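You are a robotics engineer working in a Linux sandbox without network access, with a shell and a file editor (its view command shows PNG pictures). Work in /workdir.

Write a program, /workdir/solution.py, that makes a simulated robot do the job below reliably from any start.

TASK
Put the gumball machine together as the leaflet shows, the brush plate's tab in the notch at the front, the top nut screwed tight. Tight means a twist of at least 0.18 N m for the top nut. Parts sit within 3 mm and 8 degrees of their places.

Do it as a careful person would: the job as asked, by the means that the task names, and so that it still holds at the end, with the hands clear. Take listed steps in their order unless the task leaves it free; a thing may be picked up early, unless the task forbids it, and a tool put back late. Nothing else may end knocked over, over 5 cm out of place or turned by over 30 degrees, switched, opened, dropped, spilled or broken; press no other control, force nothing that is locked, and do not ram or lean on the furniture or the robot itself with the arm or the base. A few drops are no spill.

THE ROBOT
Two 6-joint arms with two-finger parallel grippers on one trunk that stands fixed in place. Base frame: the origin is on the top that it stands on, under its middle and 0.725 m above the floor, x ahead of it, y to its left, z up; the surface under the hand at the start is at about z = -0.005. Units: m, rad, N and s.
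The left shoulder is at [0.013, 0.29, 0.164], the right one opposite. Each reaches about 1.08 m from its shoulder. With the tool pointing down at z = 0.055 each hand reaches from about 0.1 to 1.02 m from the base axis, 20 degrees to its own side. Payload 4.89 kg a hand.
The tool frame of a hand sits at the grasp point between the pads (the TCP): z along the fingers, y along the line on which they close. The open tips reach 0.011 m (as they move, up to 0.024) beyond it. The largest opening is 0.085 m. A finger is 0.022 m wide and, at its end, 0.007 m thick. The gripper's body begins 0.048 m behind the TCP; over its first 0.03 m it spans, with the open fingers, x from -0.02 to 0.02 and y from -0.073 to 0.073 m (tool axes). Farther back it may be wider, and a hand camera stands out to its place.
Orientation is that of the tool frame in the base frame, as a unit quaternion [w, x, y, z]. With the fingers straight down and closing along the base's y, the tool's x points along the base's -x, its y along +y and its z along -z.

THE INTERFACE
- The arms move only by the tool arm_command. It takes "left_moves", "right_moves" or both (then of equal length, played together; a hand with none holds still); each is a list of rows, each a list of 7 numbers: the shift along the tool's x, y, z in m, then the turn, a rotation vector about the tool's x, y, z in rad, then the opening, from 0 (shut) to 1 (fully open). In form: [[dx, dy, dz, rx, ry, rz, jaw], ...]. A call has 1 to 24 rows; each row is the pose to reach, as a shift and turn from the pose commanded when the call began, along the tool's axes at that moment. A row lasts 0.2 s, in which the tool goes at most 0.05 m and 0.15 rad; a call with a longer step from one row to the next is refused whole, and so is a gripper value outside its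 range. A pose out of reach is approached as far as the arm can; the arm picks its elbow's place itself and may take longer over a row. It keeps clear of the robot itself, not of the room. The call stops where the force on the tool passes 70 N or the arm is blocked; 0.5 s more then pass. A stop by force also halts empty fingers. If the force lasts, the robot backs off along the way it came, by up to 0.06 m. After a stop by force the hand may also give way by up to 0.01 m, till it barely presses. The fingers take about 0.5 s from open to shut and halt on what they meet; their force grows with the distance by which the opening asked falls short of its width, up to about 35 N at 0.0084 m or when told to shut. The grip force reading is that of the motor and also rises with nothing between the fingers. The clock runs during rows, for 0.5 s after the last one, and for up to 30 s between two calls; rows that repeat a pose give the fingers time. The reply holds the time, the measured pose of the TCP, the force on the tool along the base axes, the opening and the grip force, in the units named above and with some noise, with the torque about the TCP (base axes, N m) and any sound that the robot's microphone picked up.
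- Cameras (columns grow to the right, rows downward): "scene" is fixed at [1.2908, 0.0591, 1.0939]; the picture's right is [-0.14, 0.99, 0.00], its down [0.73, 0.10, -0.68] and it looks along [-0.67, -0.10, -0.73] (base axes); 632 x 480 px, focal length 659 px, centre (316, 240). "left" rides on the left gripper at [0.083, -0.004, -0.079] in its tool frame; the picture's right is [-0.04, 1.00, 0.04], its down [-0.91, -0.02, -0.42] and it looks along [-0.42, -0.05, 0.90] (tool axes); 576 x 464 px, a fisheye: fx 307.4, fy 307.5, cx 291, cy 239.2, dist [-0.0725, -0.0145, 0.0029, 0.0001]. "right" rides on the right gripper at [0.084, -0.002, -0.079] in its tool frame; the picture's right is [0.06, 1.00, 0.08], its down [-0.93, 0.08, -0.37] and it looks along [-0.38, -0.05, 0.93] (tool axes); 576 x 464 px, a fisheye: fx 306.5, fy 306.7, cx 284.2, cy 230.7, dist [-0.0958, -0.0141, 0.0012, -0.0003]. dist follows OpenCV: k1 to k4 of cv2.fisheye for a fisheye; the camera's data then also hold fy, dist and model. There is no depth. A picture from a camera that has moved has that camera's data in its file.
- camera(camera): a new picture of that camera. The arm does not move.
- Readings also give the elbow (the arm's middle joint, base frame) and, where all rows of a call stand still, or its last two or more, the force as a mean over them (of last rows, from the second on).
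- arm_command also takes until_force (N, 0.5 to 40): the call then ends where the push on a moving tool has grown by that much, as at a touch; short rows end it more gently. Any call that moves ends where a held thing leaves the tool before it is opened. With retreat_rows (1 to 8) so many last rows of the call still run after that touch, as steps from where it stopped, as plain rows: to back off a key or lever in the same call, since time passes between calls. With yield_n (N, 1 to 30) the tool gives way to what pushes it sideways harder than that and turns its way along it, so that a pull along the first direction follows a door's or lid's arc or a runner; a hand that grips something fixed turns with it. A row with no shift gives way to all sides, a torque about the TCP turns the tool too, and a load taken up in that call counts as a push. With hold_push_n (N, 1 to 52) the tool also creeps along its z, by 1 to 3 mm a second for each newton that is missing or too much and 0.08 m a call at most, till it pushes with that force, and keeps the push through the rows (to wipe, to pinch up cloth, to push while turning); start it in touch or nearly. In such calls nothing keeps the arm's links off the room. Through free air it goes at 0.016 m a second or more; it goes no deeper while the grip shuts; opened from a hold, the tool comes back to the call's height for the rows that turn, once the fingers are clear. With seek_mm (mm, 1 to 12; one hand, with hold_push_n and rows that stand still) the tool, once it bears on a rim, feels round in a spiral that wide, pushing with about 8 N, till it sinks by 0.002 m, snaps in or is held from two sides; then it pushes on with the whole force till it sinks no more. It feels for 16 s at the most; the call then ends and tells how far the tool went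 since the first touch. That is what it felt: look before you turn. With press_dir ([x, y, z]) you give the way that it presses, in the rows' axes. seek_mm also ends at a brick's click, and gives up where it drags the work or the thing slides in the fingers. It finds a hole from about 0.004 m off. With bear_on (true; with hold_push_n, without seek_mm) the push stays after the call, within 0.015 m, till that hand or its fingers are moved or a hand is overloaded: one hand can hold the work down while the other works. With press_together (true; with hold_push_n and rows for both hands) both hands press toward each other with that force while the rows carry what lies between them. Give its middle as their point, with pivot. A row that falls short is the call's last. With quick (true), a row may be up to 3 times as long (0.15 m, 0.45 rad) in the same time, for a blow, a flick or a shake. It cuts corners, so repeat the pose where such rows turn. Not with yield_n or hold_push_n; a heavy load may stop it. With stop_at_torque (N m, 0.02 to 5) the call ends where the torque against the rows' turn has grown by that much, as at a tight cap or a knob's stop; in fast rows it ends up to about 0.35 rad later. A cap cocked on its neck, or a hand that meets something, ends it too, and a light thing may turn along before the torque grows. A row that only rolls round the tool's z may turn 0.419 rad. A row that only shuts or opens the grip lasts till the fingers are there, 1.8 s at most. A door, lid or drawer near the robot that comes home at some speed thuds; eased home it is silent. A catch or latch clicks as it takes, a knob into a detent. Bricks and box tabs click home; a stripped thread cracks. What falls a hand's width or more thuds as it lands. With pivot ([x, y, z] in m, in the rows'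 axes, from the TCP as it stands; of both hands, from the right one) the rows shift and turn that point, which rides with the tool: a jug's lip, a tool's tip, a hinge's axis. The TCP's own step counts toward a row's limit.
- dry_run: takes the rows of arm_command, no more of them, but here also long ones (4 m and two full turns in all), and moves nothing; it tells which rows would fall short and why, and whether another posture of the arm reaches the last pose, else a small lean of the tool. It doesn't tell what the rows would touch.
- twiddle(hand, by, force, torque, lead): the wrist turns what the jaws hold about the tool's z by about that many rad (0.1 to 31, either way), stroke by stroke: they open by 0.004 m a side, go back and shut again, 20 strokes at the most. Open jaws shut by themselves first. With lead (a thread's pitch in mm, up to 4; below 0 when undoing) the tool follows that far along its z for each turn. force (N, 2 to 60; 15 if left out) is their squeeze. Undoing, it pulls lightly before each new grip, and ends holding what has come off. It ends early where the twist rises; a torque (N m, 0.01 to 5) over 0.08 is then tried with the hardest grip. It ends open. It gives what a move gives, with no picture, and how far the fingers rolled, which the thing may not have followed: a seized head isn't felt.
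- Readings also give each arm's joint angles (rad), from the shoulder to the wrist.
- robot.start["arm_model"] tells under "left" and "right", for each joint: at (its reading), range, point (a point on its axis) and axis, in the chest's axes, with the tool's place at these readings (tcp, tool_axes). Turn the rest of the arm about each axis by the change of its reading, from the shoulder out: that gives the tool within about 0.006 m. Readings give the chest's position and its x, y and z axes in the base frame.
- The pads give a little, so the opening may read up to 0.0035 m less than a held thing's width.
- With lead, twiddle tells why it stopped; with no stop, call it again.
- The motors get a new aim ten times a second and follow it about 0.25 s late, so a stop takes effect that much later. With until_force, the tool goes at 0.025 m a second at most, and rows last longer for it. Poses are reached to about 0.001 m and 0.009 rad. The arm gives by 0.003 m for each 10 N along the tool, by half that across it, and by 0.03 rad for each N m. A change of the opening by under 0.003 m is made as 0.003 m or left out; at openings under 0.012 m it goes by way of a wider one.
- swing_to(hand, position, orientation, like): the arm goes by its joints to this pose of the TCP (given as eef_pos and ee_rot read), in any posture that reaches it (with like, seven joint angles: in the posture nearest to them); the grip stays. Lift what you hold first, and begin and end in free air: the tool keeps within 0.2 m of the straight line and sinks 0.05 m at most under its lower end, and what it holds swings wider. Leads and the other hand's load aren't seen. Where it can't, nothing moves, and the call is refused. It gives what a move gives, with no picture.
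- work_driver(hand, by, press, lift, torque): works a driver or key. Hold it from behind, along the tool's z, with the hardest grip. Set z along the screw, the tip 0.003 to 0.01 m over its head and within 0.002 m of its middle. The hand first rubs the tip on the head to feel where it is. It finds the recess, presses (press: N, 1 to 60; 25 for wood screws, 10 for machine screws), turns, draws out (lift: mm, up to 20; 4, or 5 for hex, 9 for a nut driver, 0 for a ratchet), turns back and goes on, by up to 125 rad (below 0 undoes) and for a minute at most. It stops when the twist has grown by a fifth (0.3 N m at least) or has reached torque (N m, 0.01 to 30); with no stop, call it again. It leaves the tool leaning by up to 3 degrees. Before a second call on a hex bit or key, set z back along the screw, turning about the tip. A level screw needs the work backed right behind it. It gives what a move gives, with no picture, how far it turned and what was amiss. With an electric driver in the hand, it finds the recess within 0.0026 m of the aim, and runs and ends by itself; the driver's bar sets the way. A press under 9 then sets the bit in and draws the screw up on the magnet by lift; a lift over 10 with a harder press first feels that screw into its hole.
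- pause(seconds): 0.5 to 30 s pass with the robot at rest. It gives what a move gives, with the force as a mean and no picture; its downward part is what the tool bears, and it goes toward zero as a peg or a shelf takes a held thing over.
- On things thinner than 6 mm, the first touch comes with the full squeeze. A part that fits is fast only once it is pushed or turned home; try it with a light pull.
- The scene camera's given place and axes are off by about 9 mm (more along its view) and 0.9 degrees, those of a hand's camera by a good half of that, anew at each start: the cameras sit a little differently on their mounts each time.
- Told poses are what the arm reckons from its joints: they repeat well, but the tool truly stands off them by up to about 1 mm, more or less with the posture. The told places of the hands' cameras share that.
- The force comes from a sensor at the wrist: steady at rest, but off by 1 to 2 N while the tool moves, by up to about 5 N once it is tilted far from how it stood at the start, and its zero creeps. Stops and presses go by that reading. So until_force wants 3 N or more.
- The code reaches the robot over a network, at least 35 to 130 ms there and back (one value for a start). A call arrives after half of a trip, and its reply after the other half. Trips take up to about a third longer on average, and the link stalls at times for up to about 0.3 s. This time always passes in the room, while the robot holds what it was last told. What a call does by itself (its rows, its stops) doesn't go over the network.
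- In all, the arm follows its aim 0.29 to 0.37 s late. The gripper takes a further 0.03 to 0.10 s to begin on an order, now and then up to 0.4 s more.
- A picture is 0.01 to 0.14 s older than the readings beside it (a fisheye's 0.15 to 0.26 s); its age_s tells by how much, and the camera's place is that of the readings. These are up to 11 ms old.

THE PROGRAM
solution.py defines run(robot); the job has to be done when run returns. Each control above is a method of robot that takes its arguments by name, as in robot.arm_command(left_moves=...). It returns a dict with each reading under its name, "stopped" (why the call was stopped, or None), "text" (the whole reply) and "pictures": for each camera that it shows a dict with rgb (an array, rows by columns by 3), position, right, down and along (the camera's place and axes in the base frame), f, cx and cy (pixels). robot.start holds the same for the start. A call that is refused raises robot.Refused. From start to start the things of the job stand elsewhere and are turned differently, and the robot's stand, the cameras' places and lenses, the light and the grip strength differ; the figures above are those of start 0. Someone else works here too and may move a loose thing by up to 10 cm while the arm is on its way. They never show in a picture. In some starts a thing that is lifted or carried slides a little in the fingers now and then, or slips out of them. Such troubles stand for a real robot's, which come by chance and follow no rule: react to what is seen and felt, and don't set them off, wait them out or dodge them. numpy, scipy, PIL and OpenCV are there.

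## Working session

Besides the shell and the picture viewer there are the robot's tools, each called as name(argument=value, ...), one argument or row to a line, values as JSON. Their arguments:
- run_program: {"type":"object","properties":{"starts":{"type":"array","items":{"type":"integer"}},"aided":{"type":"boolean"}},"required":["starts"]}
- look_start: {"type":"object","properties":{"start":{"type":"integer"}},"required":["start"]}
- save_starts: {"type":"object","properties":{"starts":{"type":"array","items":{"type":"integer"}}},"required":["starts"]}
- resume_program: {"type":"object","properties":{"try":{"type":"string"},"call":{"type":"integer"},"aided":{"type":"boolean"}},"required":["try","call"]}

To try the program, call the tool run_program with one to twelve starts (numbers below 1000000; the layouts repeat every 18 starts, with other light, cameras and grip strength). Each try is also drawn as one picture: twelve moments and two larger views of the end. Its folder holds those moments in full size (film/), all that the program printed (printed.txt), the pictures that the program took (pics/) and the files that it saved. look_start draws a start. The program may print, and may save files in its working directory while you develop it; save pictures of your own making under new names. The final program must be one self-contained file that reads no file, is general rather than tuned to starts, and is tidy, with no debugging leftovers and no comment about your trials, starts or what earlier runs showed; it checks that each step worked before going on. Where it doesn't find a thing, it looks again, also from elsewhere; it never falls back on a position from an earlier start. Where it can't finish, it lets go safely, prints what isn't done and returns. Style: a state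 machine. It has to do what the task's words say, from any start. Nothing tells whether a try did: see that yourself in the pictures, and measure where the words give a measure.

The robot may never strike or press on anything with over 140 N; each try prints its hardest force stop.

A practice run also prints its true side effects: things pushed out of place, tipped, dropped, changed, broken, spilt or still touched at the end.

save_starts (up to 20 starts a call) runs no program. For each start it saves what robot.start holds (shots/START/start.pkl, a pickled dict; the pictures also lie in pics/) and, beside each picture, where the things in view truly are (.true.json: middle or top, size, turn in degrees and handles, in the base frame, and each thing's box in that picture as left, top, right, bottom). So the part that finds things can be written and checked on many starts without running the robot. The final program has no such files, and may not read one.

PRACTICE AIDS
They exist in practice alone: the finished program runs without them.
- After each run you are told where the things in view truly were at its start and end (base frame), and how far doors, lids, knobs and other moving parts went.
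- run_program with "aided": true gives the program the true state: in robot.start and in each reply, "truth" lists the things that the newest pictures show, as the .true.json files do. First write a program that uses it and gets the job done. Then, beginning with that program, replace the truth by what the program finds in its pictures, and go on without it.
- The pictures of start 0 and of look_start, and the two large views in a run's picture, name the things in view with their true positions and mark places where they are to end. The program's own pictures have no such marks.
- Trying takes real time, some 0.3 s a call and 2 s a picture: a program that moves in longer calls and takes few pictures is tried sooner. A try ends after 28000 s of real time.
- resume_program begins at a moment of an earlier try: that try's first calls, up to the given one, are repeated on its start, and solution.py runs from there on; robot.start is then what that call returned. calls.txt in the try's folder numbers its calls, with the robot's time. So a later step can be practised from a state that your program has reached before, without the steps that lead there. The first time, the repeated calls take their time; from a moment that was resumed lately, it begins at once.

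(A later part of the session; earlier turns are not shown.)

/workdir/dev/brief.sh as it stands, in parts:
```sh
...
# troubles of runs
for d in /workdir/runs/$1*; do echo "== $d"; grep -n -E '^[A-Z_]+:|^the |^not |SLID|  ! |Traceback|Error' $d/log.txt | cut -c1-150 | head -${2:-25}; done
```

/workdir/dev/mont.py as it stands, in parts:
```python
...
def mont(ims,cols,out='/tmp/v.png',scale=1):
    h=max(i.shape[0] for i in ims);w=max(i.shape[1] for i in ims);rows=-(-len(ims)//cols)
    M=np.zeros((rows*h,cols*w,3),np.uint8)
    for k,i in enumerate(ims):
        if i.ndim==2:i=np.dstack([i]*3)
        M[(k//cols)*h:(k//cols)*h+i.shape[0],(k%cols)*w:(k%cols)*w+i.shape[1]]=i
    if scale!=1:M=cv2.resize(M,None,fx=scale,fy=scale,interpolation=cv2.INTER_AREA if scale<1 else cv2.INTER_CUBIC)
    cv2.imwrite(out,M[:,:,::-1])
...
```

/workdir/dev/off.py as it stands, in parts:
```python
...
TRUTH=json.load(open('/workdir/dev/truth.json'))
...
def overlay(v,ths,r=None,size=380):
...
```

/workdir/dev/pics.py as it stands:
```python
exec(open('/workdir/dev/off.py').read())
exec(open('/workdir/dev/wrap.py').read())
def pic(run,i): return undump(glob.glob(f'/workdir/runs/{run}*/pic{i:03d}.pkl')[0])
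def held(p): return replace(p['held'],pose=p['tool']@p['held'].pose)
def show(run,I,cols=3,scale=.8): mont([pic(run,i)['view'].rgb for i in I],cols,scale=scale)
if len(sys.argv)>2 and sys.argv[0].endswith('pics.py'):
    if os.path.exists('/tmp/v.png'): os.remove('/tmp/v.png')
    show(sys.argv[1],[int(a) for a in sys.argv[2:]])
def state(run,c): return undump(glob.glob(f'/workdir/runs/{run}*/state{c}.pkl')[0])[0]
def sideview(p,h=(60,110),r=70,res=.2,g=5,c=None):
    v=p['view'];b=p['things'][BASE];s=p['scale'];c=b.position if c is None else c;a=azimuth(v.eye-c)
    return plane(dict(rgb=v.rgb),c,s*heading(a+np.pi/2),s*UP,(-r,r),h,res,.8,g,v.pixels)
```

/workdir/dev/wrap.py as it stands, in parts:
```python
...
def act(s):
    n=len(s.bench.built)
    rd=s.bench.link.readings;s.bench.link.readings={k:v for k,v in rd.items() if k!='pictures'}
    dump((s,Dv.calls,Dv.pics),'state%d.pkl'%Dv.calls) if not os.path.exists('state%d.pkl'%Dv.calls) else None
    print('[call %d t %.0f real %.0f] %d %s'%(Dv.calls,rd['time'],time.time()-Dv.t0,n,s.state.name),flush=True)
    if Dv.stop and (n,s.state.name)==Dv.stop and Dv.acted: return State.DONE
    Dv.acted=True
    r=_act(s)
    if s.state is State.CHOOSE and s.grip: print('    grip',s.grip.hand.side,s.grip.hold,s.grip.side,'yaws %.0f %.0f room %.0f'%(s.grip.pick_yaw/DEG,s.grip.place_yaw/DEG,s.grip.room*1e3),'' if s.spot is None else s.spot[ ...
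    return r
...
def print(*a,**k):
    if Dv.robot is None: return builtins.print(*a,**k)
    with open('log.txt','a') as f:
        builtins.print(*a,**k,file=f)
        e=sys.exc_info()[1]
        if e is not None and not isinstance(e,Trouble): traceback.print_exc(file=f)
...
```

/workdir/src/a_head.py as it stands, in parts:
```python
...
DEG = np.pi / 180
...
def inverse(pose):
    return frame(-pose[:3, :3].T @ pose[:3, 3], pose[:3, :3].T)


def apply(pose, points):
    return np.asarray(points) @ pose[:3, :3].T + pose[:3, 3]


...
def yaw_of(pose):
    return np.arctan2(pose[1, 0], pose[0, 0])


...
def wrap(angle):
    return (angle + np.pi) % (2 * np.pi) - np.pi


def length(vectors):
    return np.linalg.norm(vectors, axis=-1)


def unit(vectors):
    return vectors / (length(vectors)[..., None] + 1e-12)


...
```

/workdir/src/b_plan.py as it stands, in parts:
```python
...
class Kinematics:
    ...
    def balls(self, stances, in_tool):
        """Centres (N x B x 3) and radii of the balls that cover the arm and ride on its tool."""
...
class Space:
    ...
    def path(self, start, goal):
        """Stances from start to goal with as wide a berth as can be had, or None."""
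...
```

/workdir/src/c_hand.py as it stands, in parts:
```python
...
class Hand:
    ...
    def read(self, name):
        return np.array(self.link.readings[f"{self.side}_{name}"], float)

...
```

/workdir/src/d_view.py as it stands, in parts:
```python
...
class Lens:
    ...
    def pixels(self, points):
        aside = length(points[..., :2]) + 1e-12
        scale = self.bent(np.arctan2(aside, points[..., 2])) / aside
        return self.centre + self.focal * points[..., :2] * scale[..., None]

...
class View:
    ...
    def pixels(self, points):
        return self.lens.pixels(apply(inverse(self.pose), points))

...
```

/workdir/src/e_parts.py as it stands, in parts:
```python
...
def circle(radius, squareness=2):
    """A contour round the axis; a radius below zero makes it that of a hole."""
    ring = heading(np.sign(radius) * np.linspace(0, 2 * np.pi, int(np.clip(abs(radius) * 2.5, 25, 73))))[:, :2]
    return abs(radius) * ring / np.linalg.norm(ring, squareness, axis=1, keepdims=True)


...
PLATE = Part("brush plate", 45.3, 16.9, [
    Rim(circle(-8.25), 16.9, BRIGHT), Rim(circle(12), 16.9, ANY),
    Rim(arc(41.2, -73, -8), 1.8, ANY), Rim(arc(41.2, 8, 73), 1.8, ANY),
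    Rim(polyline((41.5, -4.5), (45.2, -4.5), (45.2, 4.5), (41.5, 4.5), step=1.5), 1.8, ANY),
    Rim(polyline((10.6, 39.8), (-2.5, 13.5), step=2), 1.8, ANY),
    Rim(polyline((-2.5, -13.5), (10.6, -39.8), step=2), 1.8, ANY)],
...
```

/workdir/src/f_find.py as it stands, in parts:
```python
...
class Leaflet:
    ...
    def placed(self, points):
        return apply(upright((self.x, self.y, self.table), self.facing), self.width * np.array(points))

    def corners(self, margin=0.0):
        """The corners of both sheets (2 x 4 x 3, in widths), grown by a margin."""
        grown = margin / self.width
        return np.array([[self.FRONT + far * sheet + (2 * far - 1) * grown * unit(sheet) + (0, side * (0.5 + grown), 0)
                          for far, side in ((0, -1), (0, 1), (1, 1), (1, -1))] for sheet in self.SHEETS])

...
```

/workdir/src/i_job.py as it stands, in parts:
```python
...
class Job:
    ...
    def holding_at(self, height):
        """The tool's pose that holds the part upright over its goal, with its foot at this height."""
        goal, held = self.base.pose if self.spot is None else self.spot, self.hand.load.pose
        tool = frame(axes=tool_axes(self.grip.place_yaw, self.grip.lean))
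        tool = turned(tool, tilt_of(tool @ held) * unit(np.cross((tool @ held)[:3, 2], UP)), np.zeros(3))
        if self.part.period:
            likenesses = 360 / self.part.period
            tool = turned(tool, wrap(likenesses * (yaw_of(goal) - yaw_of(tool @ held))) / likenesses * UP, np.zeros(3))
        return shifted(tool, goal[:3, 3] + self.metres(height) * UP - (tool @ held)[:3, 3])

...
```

```bash
cd /workdir; cat > /tmp/a.py <<'E'
exec(open('/workdir/dev/pics.py').read())
T=TRUTH['11']
for k,v in T.items():
    if 'leaf' in k: print(k,v)
j=state('041_start83',31);b=j.bench
print(b.leaflets[1].placed(b.leaflets[1].corners())[0])
ims=[];C=[]
for run in ('041_start83','041_start80','041_start81','041_start84','041_start85'):
  j=state(run,0);b=j.bench
  for i in range(10):
    p=pic(run,i);v=p['view'];b.link.readings=p['readings']
    for h in b.hands:
        B=h.balls()[2+5:2+21];u=v.pixels(B[:,:3]);d=length(B[8,:3]-v.eye)
        if ((u>30)&(u<(540,430))).all() and (apply(inverse(v.pose),B[:,:3])[:,2]>0.05).all(): C.append((d,v,B))
for d,v,B in sorted(C,key=lambda c:c[0])[:4]:
    im=v.rgb.copy();ax=unit(B[-1,:3]-B[0,:3])
    for c in B:
        n=unit(np.cross(ax,c[:3]-v.eye))
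        for s in (-1,1):
            cv2.circle(im,tuple(np.rint(v.pixels(c[:3]+s*n*c[3])).astype(int).tolist()),1,(255,0,0),-1)
    ims.append(im);print(d)
mont(ims,2,scale=1)
E
rm -f /tmp/v.png; python /tmp/a.py
```

```text
leaflet[0.29, -0.44] {'name': 'leaflet', 'centre': [0.288, -0.438, 0.133], 'size': [0.426, 0.196, 0.269], 'yaw': 94.0, 'tilt': 0, 'foot_top_z': [-0.002, 0.267], 'box': [368, 9, 564, 225]}
[[ 0.4052 -0.6474 -0.003 ]
 [ 0.3637 -0.2169 -0.003 ]
 [ 0.207  -0.232   0.2703]
 [ 0.2484 -0.6625  0.2703]]
0.2710333806226209
0.2727538806309411
0.485399615729666
```

View /tmp/v.png

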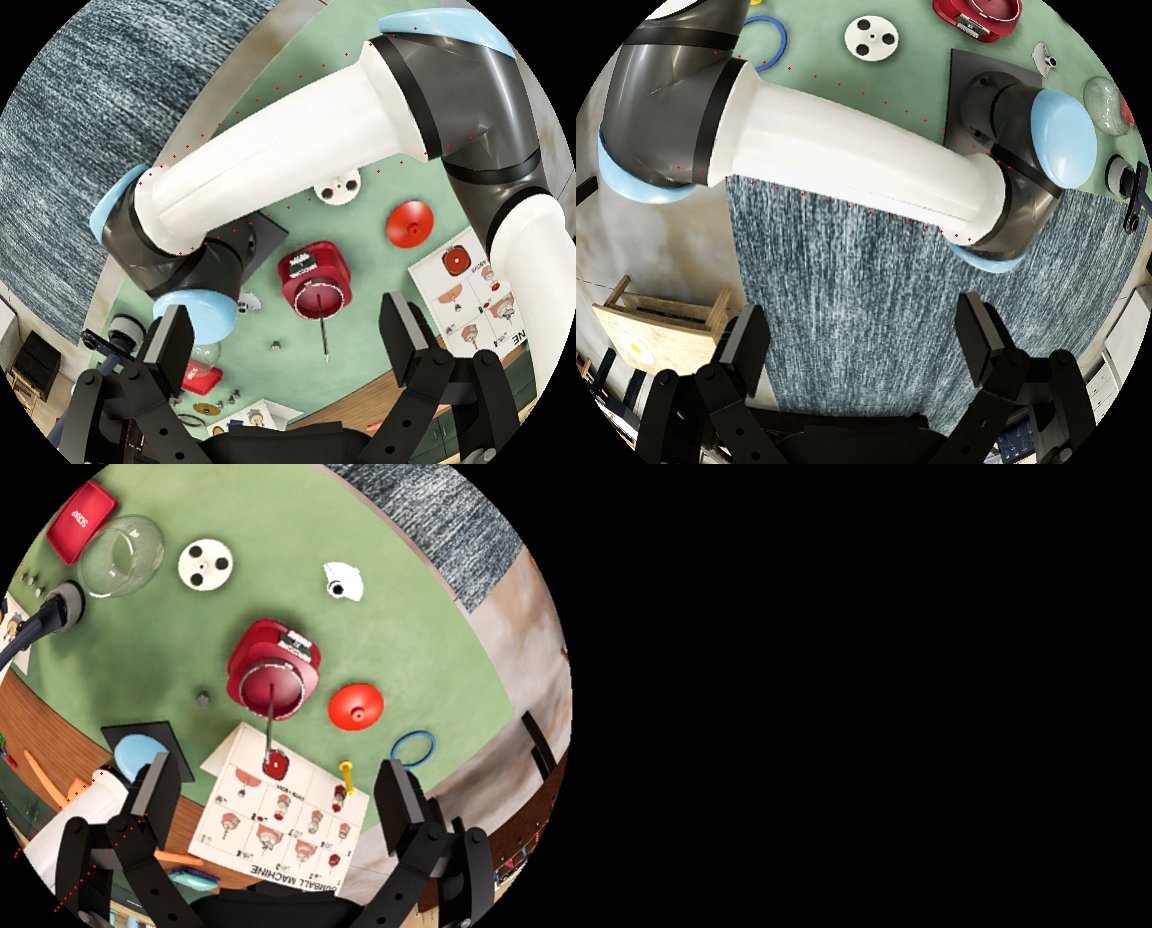

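```bash
cd /workdir; cat > /tmp/a.py <<'E'
exec(open('/workdir/dev/pics.py').read())
ims=[]
for d in sorted(glob.glob('runs/041_*')):
    run=os.path.basename(d)
    for i in range(15,60):
        try: p=pic(run,i)
        except IndexError: break
        if p['state']=='LOWER' and p['held'] is not None and p['held'].part is PLATE:
            t=held(p);rel=wrap(yaw_of(t.pose)-p['grip']['place_yaw'])/DEG
            im=overlay(p['view'],t,110,300);cv2.putText(im,'%s %.0f'%(run[4:],rel),(5,20),0,.6,(255,255,0),2);ims.append(im)
            L=open(d+'/log.txt').read().split('] 1 LOWER')[1].split('[call')[0]
            print(run,i,'rel %.0f'%rel,p['grip']['hold'],'room %.0f'%(p['grip']['room']*1e3),'seen %.2f agree %.2f'%(t.seen,t.agreement),re.findall(r'h ([\d.]+) df',L))
            break
mont(ims,4,scale=1)
E
rm -f /tmp/v.png; python /tmp/a.py
```

```text
041_start58 57 rel 128 (56, 5) room 8 seen 0.80 agree 0.61 ['185.8', '140.6', '95.4', '81.7']
041_start80 33 rel 90 (56, 5) room 12 seen 0.79 agree 0.69 ['185.3', '141.1', '95.6', '82.0']
041_start81 33 rel 30 (56, 5) room 58 seen 0.50 agree 0.67 ['186.0', '140.9', '96.1', '81.8']
041_start82 51 rel -120 (56, 5) room 20 seen 0.79 agree 0.73 ['185.8', '141.0', '95.7', '81.2']
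041_start84 33 rel 179 (56, 5) room 20 seen 0.75 agree 0.51 ['186.4', '141.5', '95.9', '81.6']
041_start85 33 rel 120 (50, 0) room 34 seen 0.78 agree 0.70 ['185.8', '140.8', '95.6', '81.4']
041_start86 33 rel 90 (56, 5) room 9 seen 0.76 agree 0.55 ['186.2', '140.6', '95.7', '82.2']
041_start87 38 rel 60 (50, 0) room 32 seen 0.73 agree 0.59 ['186.2', '141.1', '96.7', '81.7']
041_start88 33 rel -0 (56, 5) room 37 seen 0.50 agree 0.61 ['186.2', '141.4', '96.1', '86.2', '85.8', '85.4', '84.6', '84.6', '84.6', '84.1']
041_start89 38 rel -31 (56, 5) room 38 seen 0.47 agree 0.80 ['185.8', '140.9', '96.0', '81.4']
```

View /tmp/v.png

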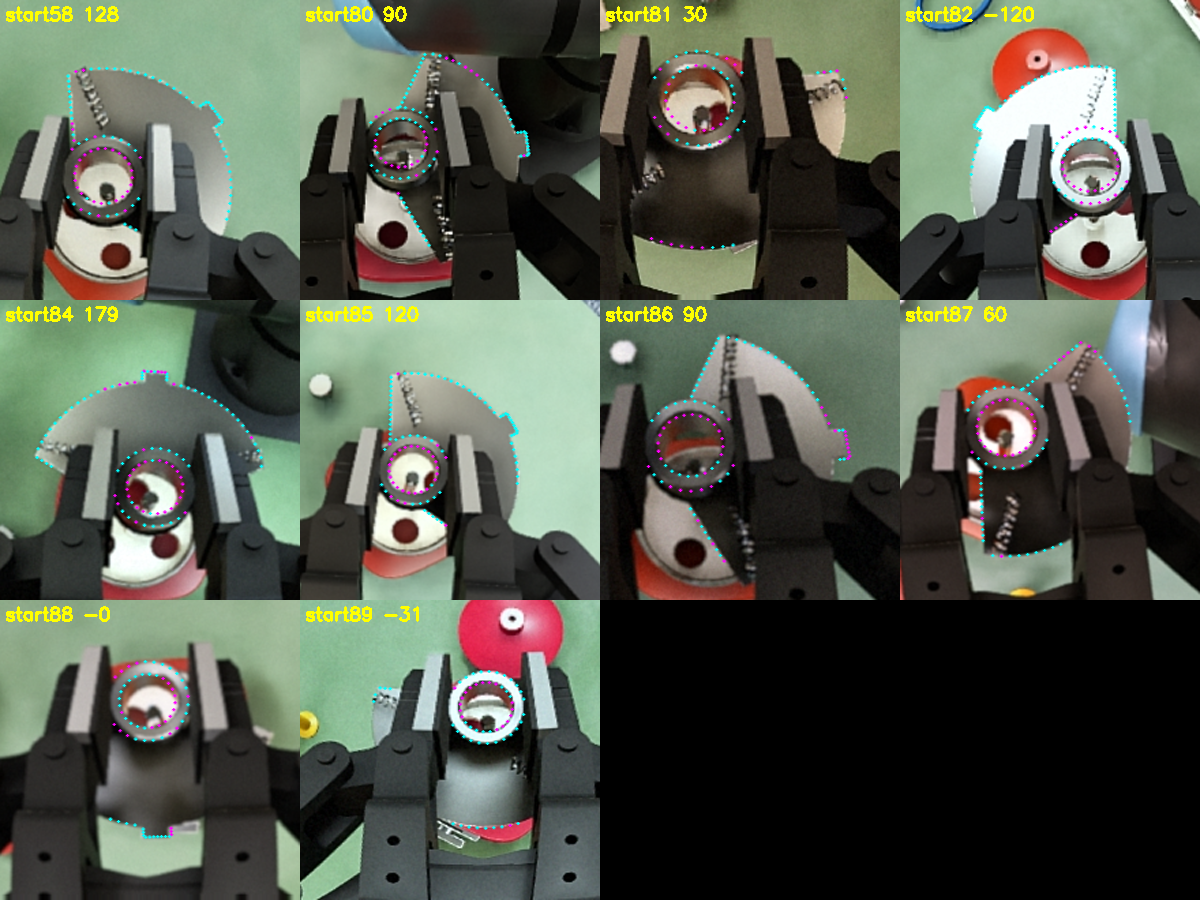

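```bash
cd /workdir; git status 2>/dev/null | head -2; mkdir -p bak; cp -r src bak/src_041; ls bak; grep -n "0.051" src/b_plan.py; sed -n '/ 1 LOWER/,/ 2 CHOOSE/p' runs/041_start88/log.txt | cut -c1-170; sed -n '/ 1 GRASP/,/ 1 RECOVER/p' runs/041_start79/log.txt | cut -c1-170 | head -50
```

```text
src_041
20:    + [(along, 0, 0.138, 0, 0.051) for along in np.linspace(0.1, 0.9, 16)]
[call 92 t 195 real 232] 1 LOWER
    hold pic 33 agree 0.64 free 0.63 slide [-0.1  0.1 -0.1] turn [-0.  0.  0.] true-est [-1.  2. -1.] tall +7 yaw -2
    feel False h 186.2 df [-0.4  0.1 -0.1]
    feel False h 141.4 df [ 0.   0.3 -0.3]
    feel False h 96.1 df [0.2 0.2 0. ]
    feel True h 86.2 df [0.1 0.2 1.4]
    feel True h 85.8 df [-0.4  0.2 -0.1]
    feel True h 85.4 df [-0.8 -0.2  0.2]
    feel True h 84.6 df [-1.6 -1.6  0.7]
    feel True h 84.6 df [1.6 1.2 2.6]
    feel True h 84.6 df [-3.   0.   0.6]
    feel True h 84.1 df [ 0.2 -0.5  0.5]
[call 111 t 231 real 282] 1 RELEASE
[call 114 t 236 real 287] 1 INSPECT
    sits True brush plate pic 36 agree 0.57 seen 3.0 off [-0.2  0.1 -1.6] tilt 1.1 yaw 1.7 true-est [-1.  2. -1.] tall +0 yaw 2
[call 120 t 242 real 295] 1 NEXT
[call 120 t 242 real 295] 2 CHOOSE
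[call 153 t 381 real 453] 1 GRASP
    fit brush plate pic 57 agree 0.75 seen 0.83 shift [-0.3  0.4  0. ] yaw 0.2 true-est [ 1. -0.  1.] tall -1 yaw 0
    hold pic 58 agree 0.55 free 0.65 slide [-0.2 -0.1 -0.1] turn [ 0.2  0.  -0.7] true-est [ 1. -1.  1.] tall +0 yaw -1
[call 161 t 389 real 464] 1 SET_DOWN
    route [[0.12, 0.06, 0.03, 0.52], [0.17, -0.13, 0.03, 0.5], [0.17, -0.13, 0.03, 0.5]]
    hold pic 59 agree 0.58 free 0.66 slide [-0.3  0.2 -0.1] turn [-0.   0.   0.1] true-est [ 1. -1.  1.] tall +0 yaw 0
    feel True h -0.1 df [-0.1  0.5  0.5]
[call 168 t 404 real 480] 1 SEEK
    fit base pic 61 agree 0.75 seen 1.94 shift [0.5 0.  0. ] yaw 0.0 true-est [-1.  1.  0.] tall -2 yaw 0
    find brush plate pic 61 ('0.74', 0.0, array([ 0.1642, -0.1283,  0.0024]), array([0., 0., 1.]), 'true-est [2. 1. 1.] tall -1 yaw -0')
    find brush plate pic 61 ('0.74', 0.0, array([ 0.1642, -0.1283,  0.0024]), array([0., 0., 1.]), 'true-est [2. 1. 1.] tall -1 yaw -0')
    find brush plate pic 63 ('0.73', 0.0, array([ 0.165 , -0.1268,  0.0024]), array([0., 0., 1.]), 'true-est [ 1. -0.  1.] tall -1 yaw 0')
[call 177 t 425 real 503] 1 CHOOSE
    grip right (56, 5) 0 yaws 390 222 room 33 
[call 177 t 425 real 504] 1 APPROACH
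    fit brush plate pic 64 agree 0.85 seen 1.00 shift [1.1 0.4 0. ] yaw 1.1 true-est [ 0. -0.  1.] tall -1 yaw -1
    fit brush plate pic 65 agree 0.83 seen 1.00 shift [-0.3  0.5  0. ] yaw 0.0 true-est [ 1. -1.  1.] tall -1 yaw -1
[call 181 t 434 real 512] 1 GRASP
    fit brush plate pic 66 agree 0.79 seen 0.69 shift [-0.6  0.4  0. ] yaw 0.3 true-est [ 1. -0.  1.] tall -1 yaw -0
    hold pic 67 agree 0.77 free 0.85 slide [-0.1 -0.  -0.2] turn [-0.  0.  0.] true-est [ 0. -0.  1.] tall +0 yaw 0
[call 189 t 443 real 522] 1 CARRY
    route planner
[call 192 t 458 real 542] 1 AIM
    hold pic 68 agree 0.67 free 0.78 slide [-0.7  0.1 -1. ] turn [-0.1  0.   0.1] true-est [-1.  2.  1.] tall +0 yaw 6
    fit base pic 70 agree 0.73 seen 1.09 shift [-0.7 -0.7 -0.7] yaw 0.2 true-est [-0.  1.  1.] tall -2 yaw 0
    hold pic 71 agree 0.65 free 0.76 slide [ 0.  -0.1  0.1] turn [-0.2  0.   0.1] true-est [-1.  2.  1.] tall +0 yaw 6
[call 199 t 467 real 558] 1 LOWER
    hold pic 72 agree 0.64 free 0.74 slide [-0.   0.2 -0.1] turn [-0.  0.  0.] true-est [-1.  2.  1.] tall +1 yaw 6
    feel False h 186.2 df [-0.2  0.4 -0.7]
    feel False h 141.7 df [ 0.1 -0.7  0.6]
    feel False h 96.9 df [-0.1  0.9 -0.4]
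    feel True h 91.6 df [ 0.  -0.5 -0.2]
    feel True h 89.2 df [0.2 0.3 0.8]
    feel True h 87.8 df [0.9 0.4 0.7]
    feel True h 87.0 df [-0.4  0.2 -0.1]
    feel True h 85.1 df [-0.7  0.3 -0.3]
    feel True h 84.3 df [-0.6 -0.3  1. ]
[call 216 t 498 real 609] 1 RELEASE
[call 219 t 503 real 615] 1 INSPECT
    sits False brush plate pic 75 agree 0.64 seen 3.0 off [-1.3 -1.3 10. ] tilt 6.1 yaw 11.5 true-est [-2.  3.  6.] tall +12 yaw 14
INSPECT: the brush plate does not show in its place
[call 225 t 508 real 622] 1 RECOVER
[call 231 t 527 real 639] 1 GRASP
    fit brush plate pic 78 agree 0.68 seen 0.35 shift [ 0.8 -0.1  0. ] yaw 7.1 true-est [-4.  2. -4.] tall +12 yaw 7
    SLID pic 79 agree 0.95 free 1.00 slide [-0.5 -0.1 -0. ] turn [15.3 -6.1 -8.3] true-est [-1. -3. -4.] tall +12 yaw -10
[call 239 t 538 real 652] 1 CARRY
    route planner
[call 240 t 543 real 660] 1 AIM
    hold pic 80 agree 0.83 free 0.89 slide [-0.2  0.1 -0.6] turn [-0. -0.  0.] true-est [-5. -1. -4.] tall +3 yaw -9
    fit base pic 82 agree 0.67 seen 1.16 shift [1.3 0.4 0.8] yaw -1.2 true-est [-1.  1. -1.] tall -2 yaw 1
```

```bash
cd /workdir; cat dev/t_holds.py | head -30; for f in runs/03[4-9]*/printed.txt runs/040*/printed.txt runs/041*/log.txt; do awk -v F=$(echo $f | cut -d/ -f2) '/^\[call/{st=$7" "$8} /SLID/{s=$0; sub(/.*slide/,"",s); sub(/true-est.*/,"",s); gsub(/ +/," ",s); if(!p){printf "%s %s %s", F, st, s; p=1}} p&&/^[A-Z_]+:/{print " -> " substr($0,1,60); p=0} p&&/NEXT|TIGHTEN/{print " -> ok"; p=0} END{if(p)print ""}' $f; done
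```

```text
import sys;A=sys.argv[1:];sys.argv=['x']
exec(open('/workdir/dev/pics.py').read())
import re
Thing.fitted=_fit
def sequences(pat):
    for d in sorted(glob.glob('/workdir/runs/'+pat)):
        run=os.path.basename(d);L=open(d+'/printed.txt').read().split('\n');seq=None
        for n,l in enumerate(L):
            m=re.match(r'\[call (\d+) .*\] \d (\w+)',l)
            if m and m[2]=='GRASP':
                if seq: yield seq
                seq=dict(run=run,pics=[],state=None,ref=None)
            elif m and seq and seq['state'] is None: seq['state']=int(m[1])
            m=re.match(r'    fit .* pic (\d+)',l)
            if m and seq and seq['ref'] is None and seq['state'] is None: seq['ref']=int(m[1])
            m=re.match(r'    (hold|SLID) pic (\d+)',l)
            if m and seq: seq['pics'].append(int(m[2]))
        if seq: yield seq
info={}
def trace(fr,ev,arg):
    if ev=='return' and fr.f_code.co_name=='check_hold': info.update(fr.f_locals)
def check(j,p,load):
    j.bench.link.readings=p['readings'];j.hand.load=load;v=p['view'];v.balls=v.balls[:0];v.clear=v.unblocked();j.look=lambda:v
    fits=[]
    def f(s,*a,**k):
        r=_fit(s,*a,**k);fits.append((sys._getframe(1).f_code.co_name,r.agreement));return r
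    Thing.fitted=f
    try: _ch(j);ok=True
    except Trouble: ok=False
    Thing.fitted=_fit
034_start22 4 GRASP  [ 0.4 -1.1 -1.4] turn [-0.5 -0.1 -0.4] 
034_start7 4 GRASP  [ 0.9 -1.4 -1.2] turn [-1.2 -0.4 -1.1] 
035_start0 1 AIM  [-1.2 -0.2 1.3] turn [-2.5 -1.3 -0.6]  -> LOWER: the brush plate does not go down to its seat
035_start0 1 SET_DOWN  [-1.1 -0.8 -3.1] turn [-0.6 5.2 1.9]  -> LOWER: the brush plate does not go down to its seat
035_start10 0 SET_DOWN  [-7.1 -0. 10.1] turn [ 0. -0.4 0.3]  -> ok
035_start10 1 AIM  [-3.8 0.6 3.5] turn [1.6 1.7 0.3]  -> AIM: the machine is not where it was
035_start4 3 AIM  [-0.5 1. 1.6] turn [-0. -1. -0.]  -> ok
035_start8 3 SET_DOWN  [0. 1.6 0.9] turn [0. 0. 0.]  -> APPROACH: no free way for the left arm
036_start26 4 LOWER  [-5.6 -4.7 11.5] turn [ 0.6 -5.9 0.6]  -> LOWER: the globe does not go down to its seat
036_start40 5 AIM  [ 4.9 -0.2 5.5] turn [ -0.7 -11.4 -0.4]  -> ok
037_start39 1 AIM  [ 0.1 -0.2 0.2] turn [-17.5 -0. 11.6]  -> ok
037_start41 1 AIM  [ 0.8 -0. -0.5] turn [-1.9 -6.2 -0.7]  -> ok
037_start41 4 GRASP  [ 0. -0.9 -1.5] turn [-1. 0.3 -0.9]  -> ok
037_start42 1 AIM  [0.2 0.1 0.2] turn [ 7.1 0. -5.9]  -> ok
037_start42 3 AIM  [-1.3 0.5 0.7] turn [-1.9 0.4 -2. ]  -> ok
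041_start58 0 SET_DOWN  [-2.8 -0.3 5.1] turn [ 1.2 1.4 -4.4]  -> CARRY: the candy wheel slipped out of the fingers
041_start79 1 GRASP  [-0.5 -0.1 -0. ] turn [15.3 -6.1 -8.3]  -> INSPECT: the brush plate does not show in its place
041_start80 6 LOWER  [ 2. -0.1 -1.6] turn [ 0. 0.6 -0. ]  -> ok
041_start82 0 SET_DOWN  [ 0.5 0.1 -0.2] turn [-1.5 -0.2 3.5]  -> ok
041_start82 4 LOWER  [-1.5 0.5 -0.7] turn [-0.3 -0.1 -0.3]  -> ok
041_start82 6 GRASP  [0.9 0.4 4.5] turn [-3.1 1.1 0. ]  -> CARRY: the top nut slipped out of the fingers
041_start82 6 GRASP  [ 6. -0. -3.1] turn [ 2. 10. -0.4]  -> SCREW: the top nut did not catch its thread
041_start82 6 AIM  [7.7 0.7 4.6] turn [ 1.5 4.3 -0.5]  -> LOWER: the top nut met nothing at its seat
041_start84 4 GRASP  [ 0.9 1.4 -1.7] turn [ 1.6 -0.5 1.5]  -> ok
041_start84 6 AIM  [ 1. -0.1 -1.3] turn [ 1.1 -2. 0. ]  -> ok
041_start88 1 AIM  [ 0.9 -0.2 -0.4] turn [ 0.2 4.8 -2.8]  -> ok
041_start88 3 SET_DOWN  [-1. -0.2 -1.5] turn [ 0. -0. 0.]  -> ok
041_start89 4 GRASP  [ 0.4 -0.9 -1.2] turn [-1. -0.2 -0.9]  -> ok
```

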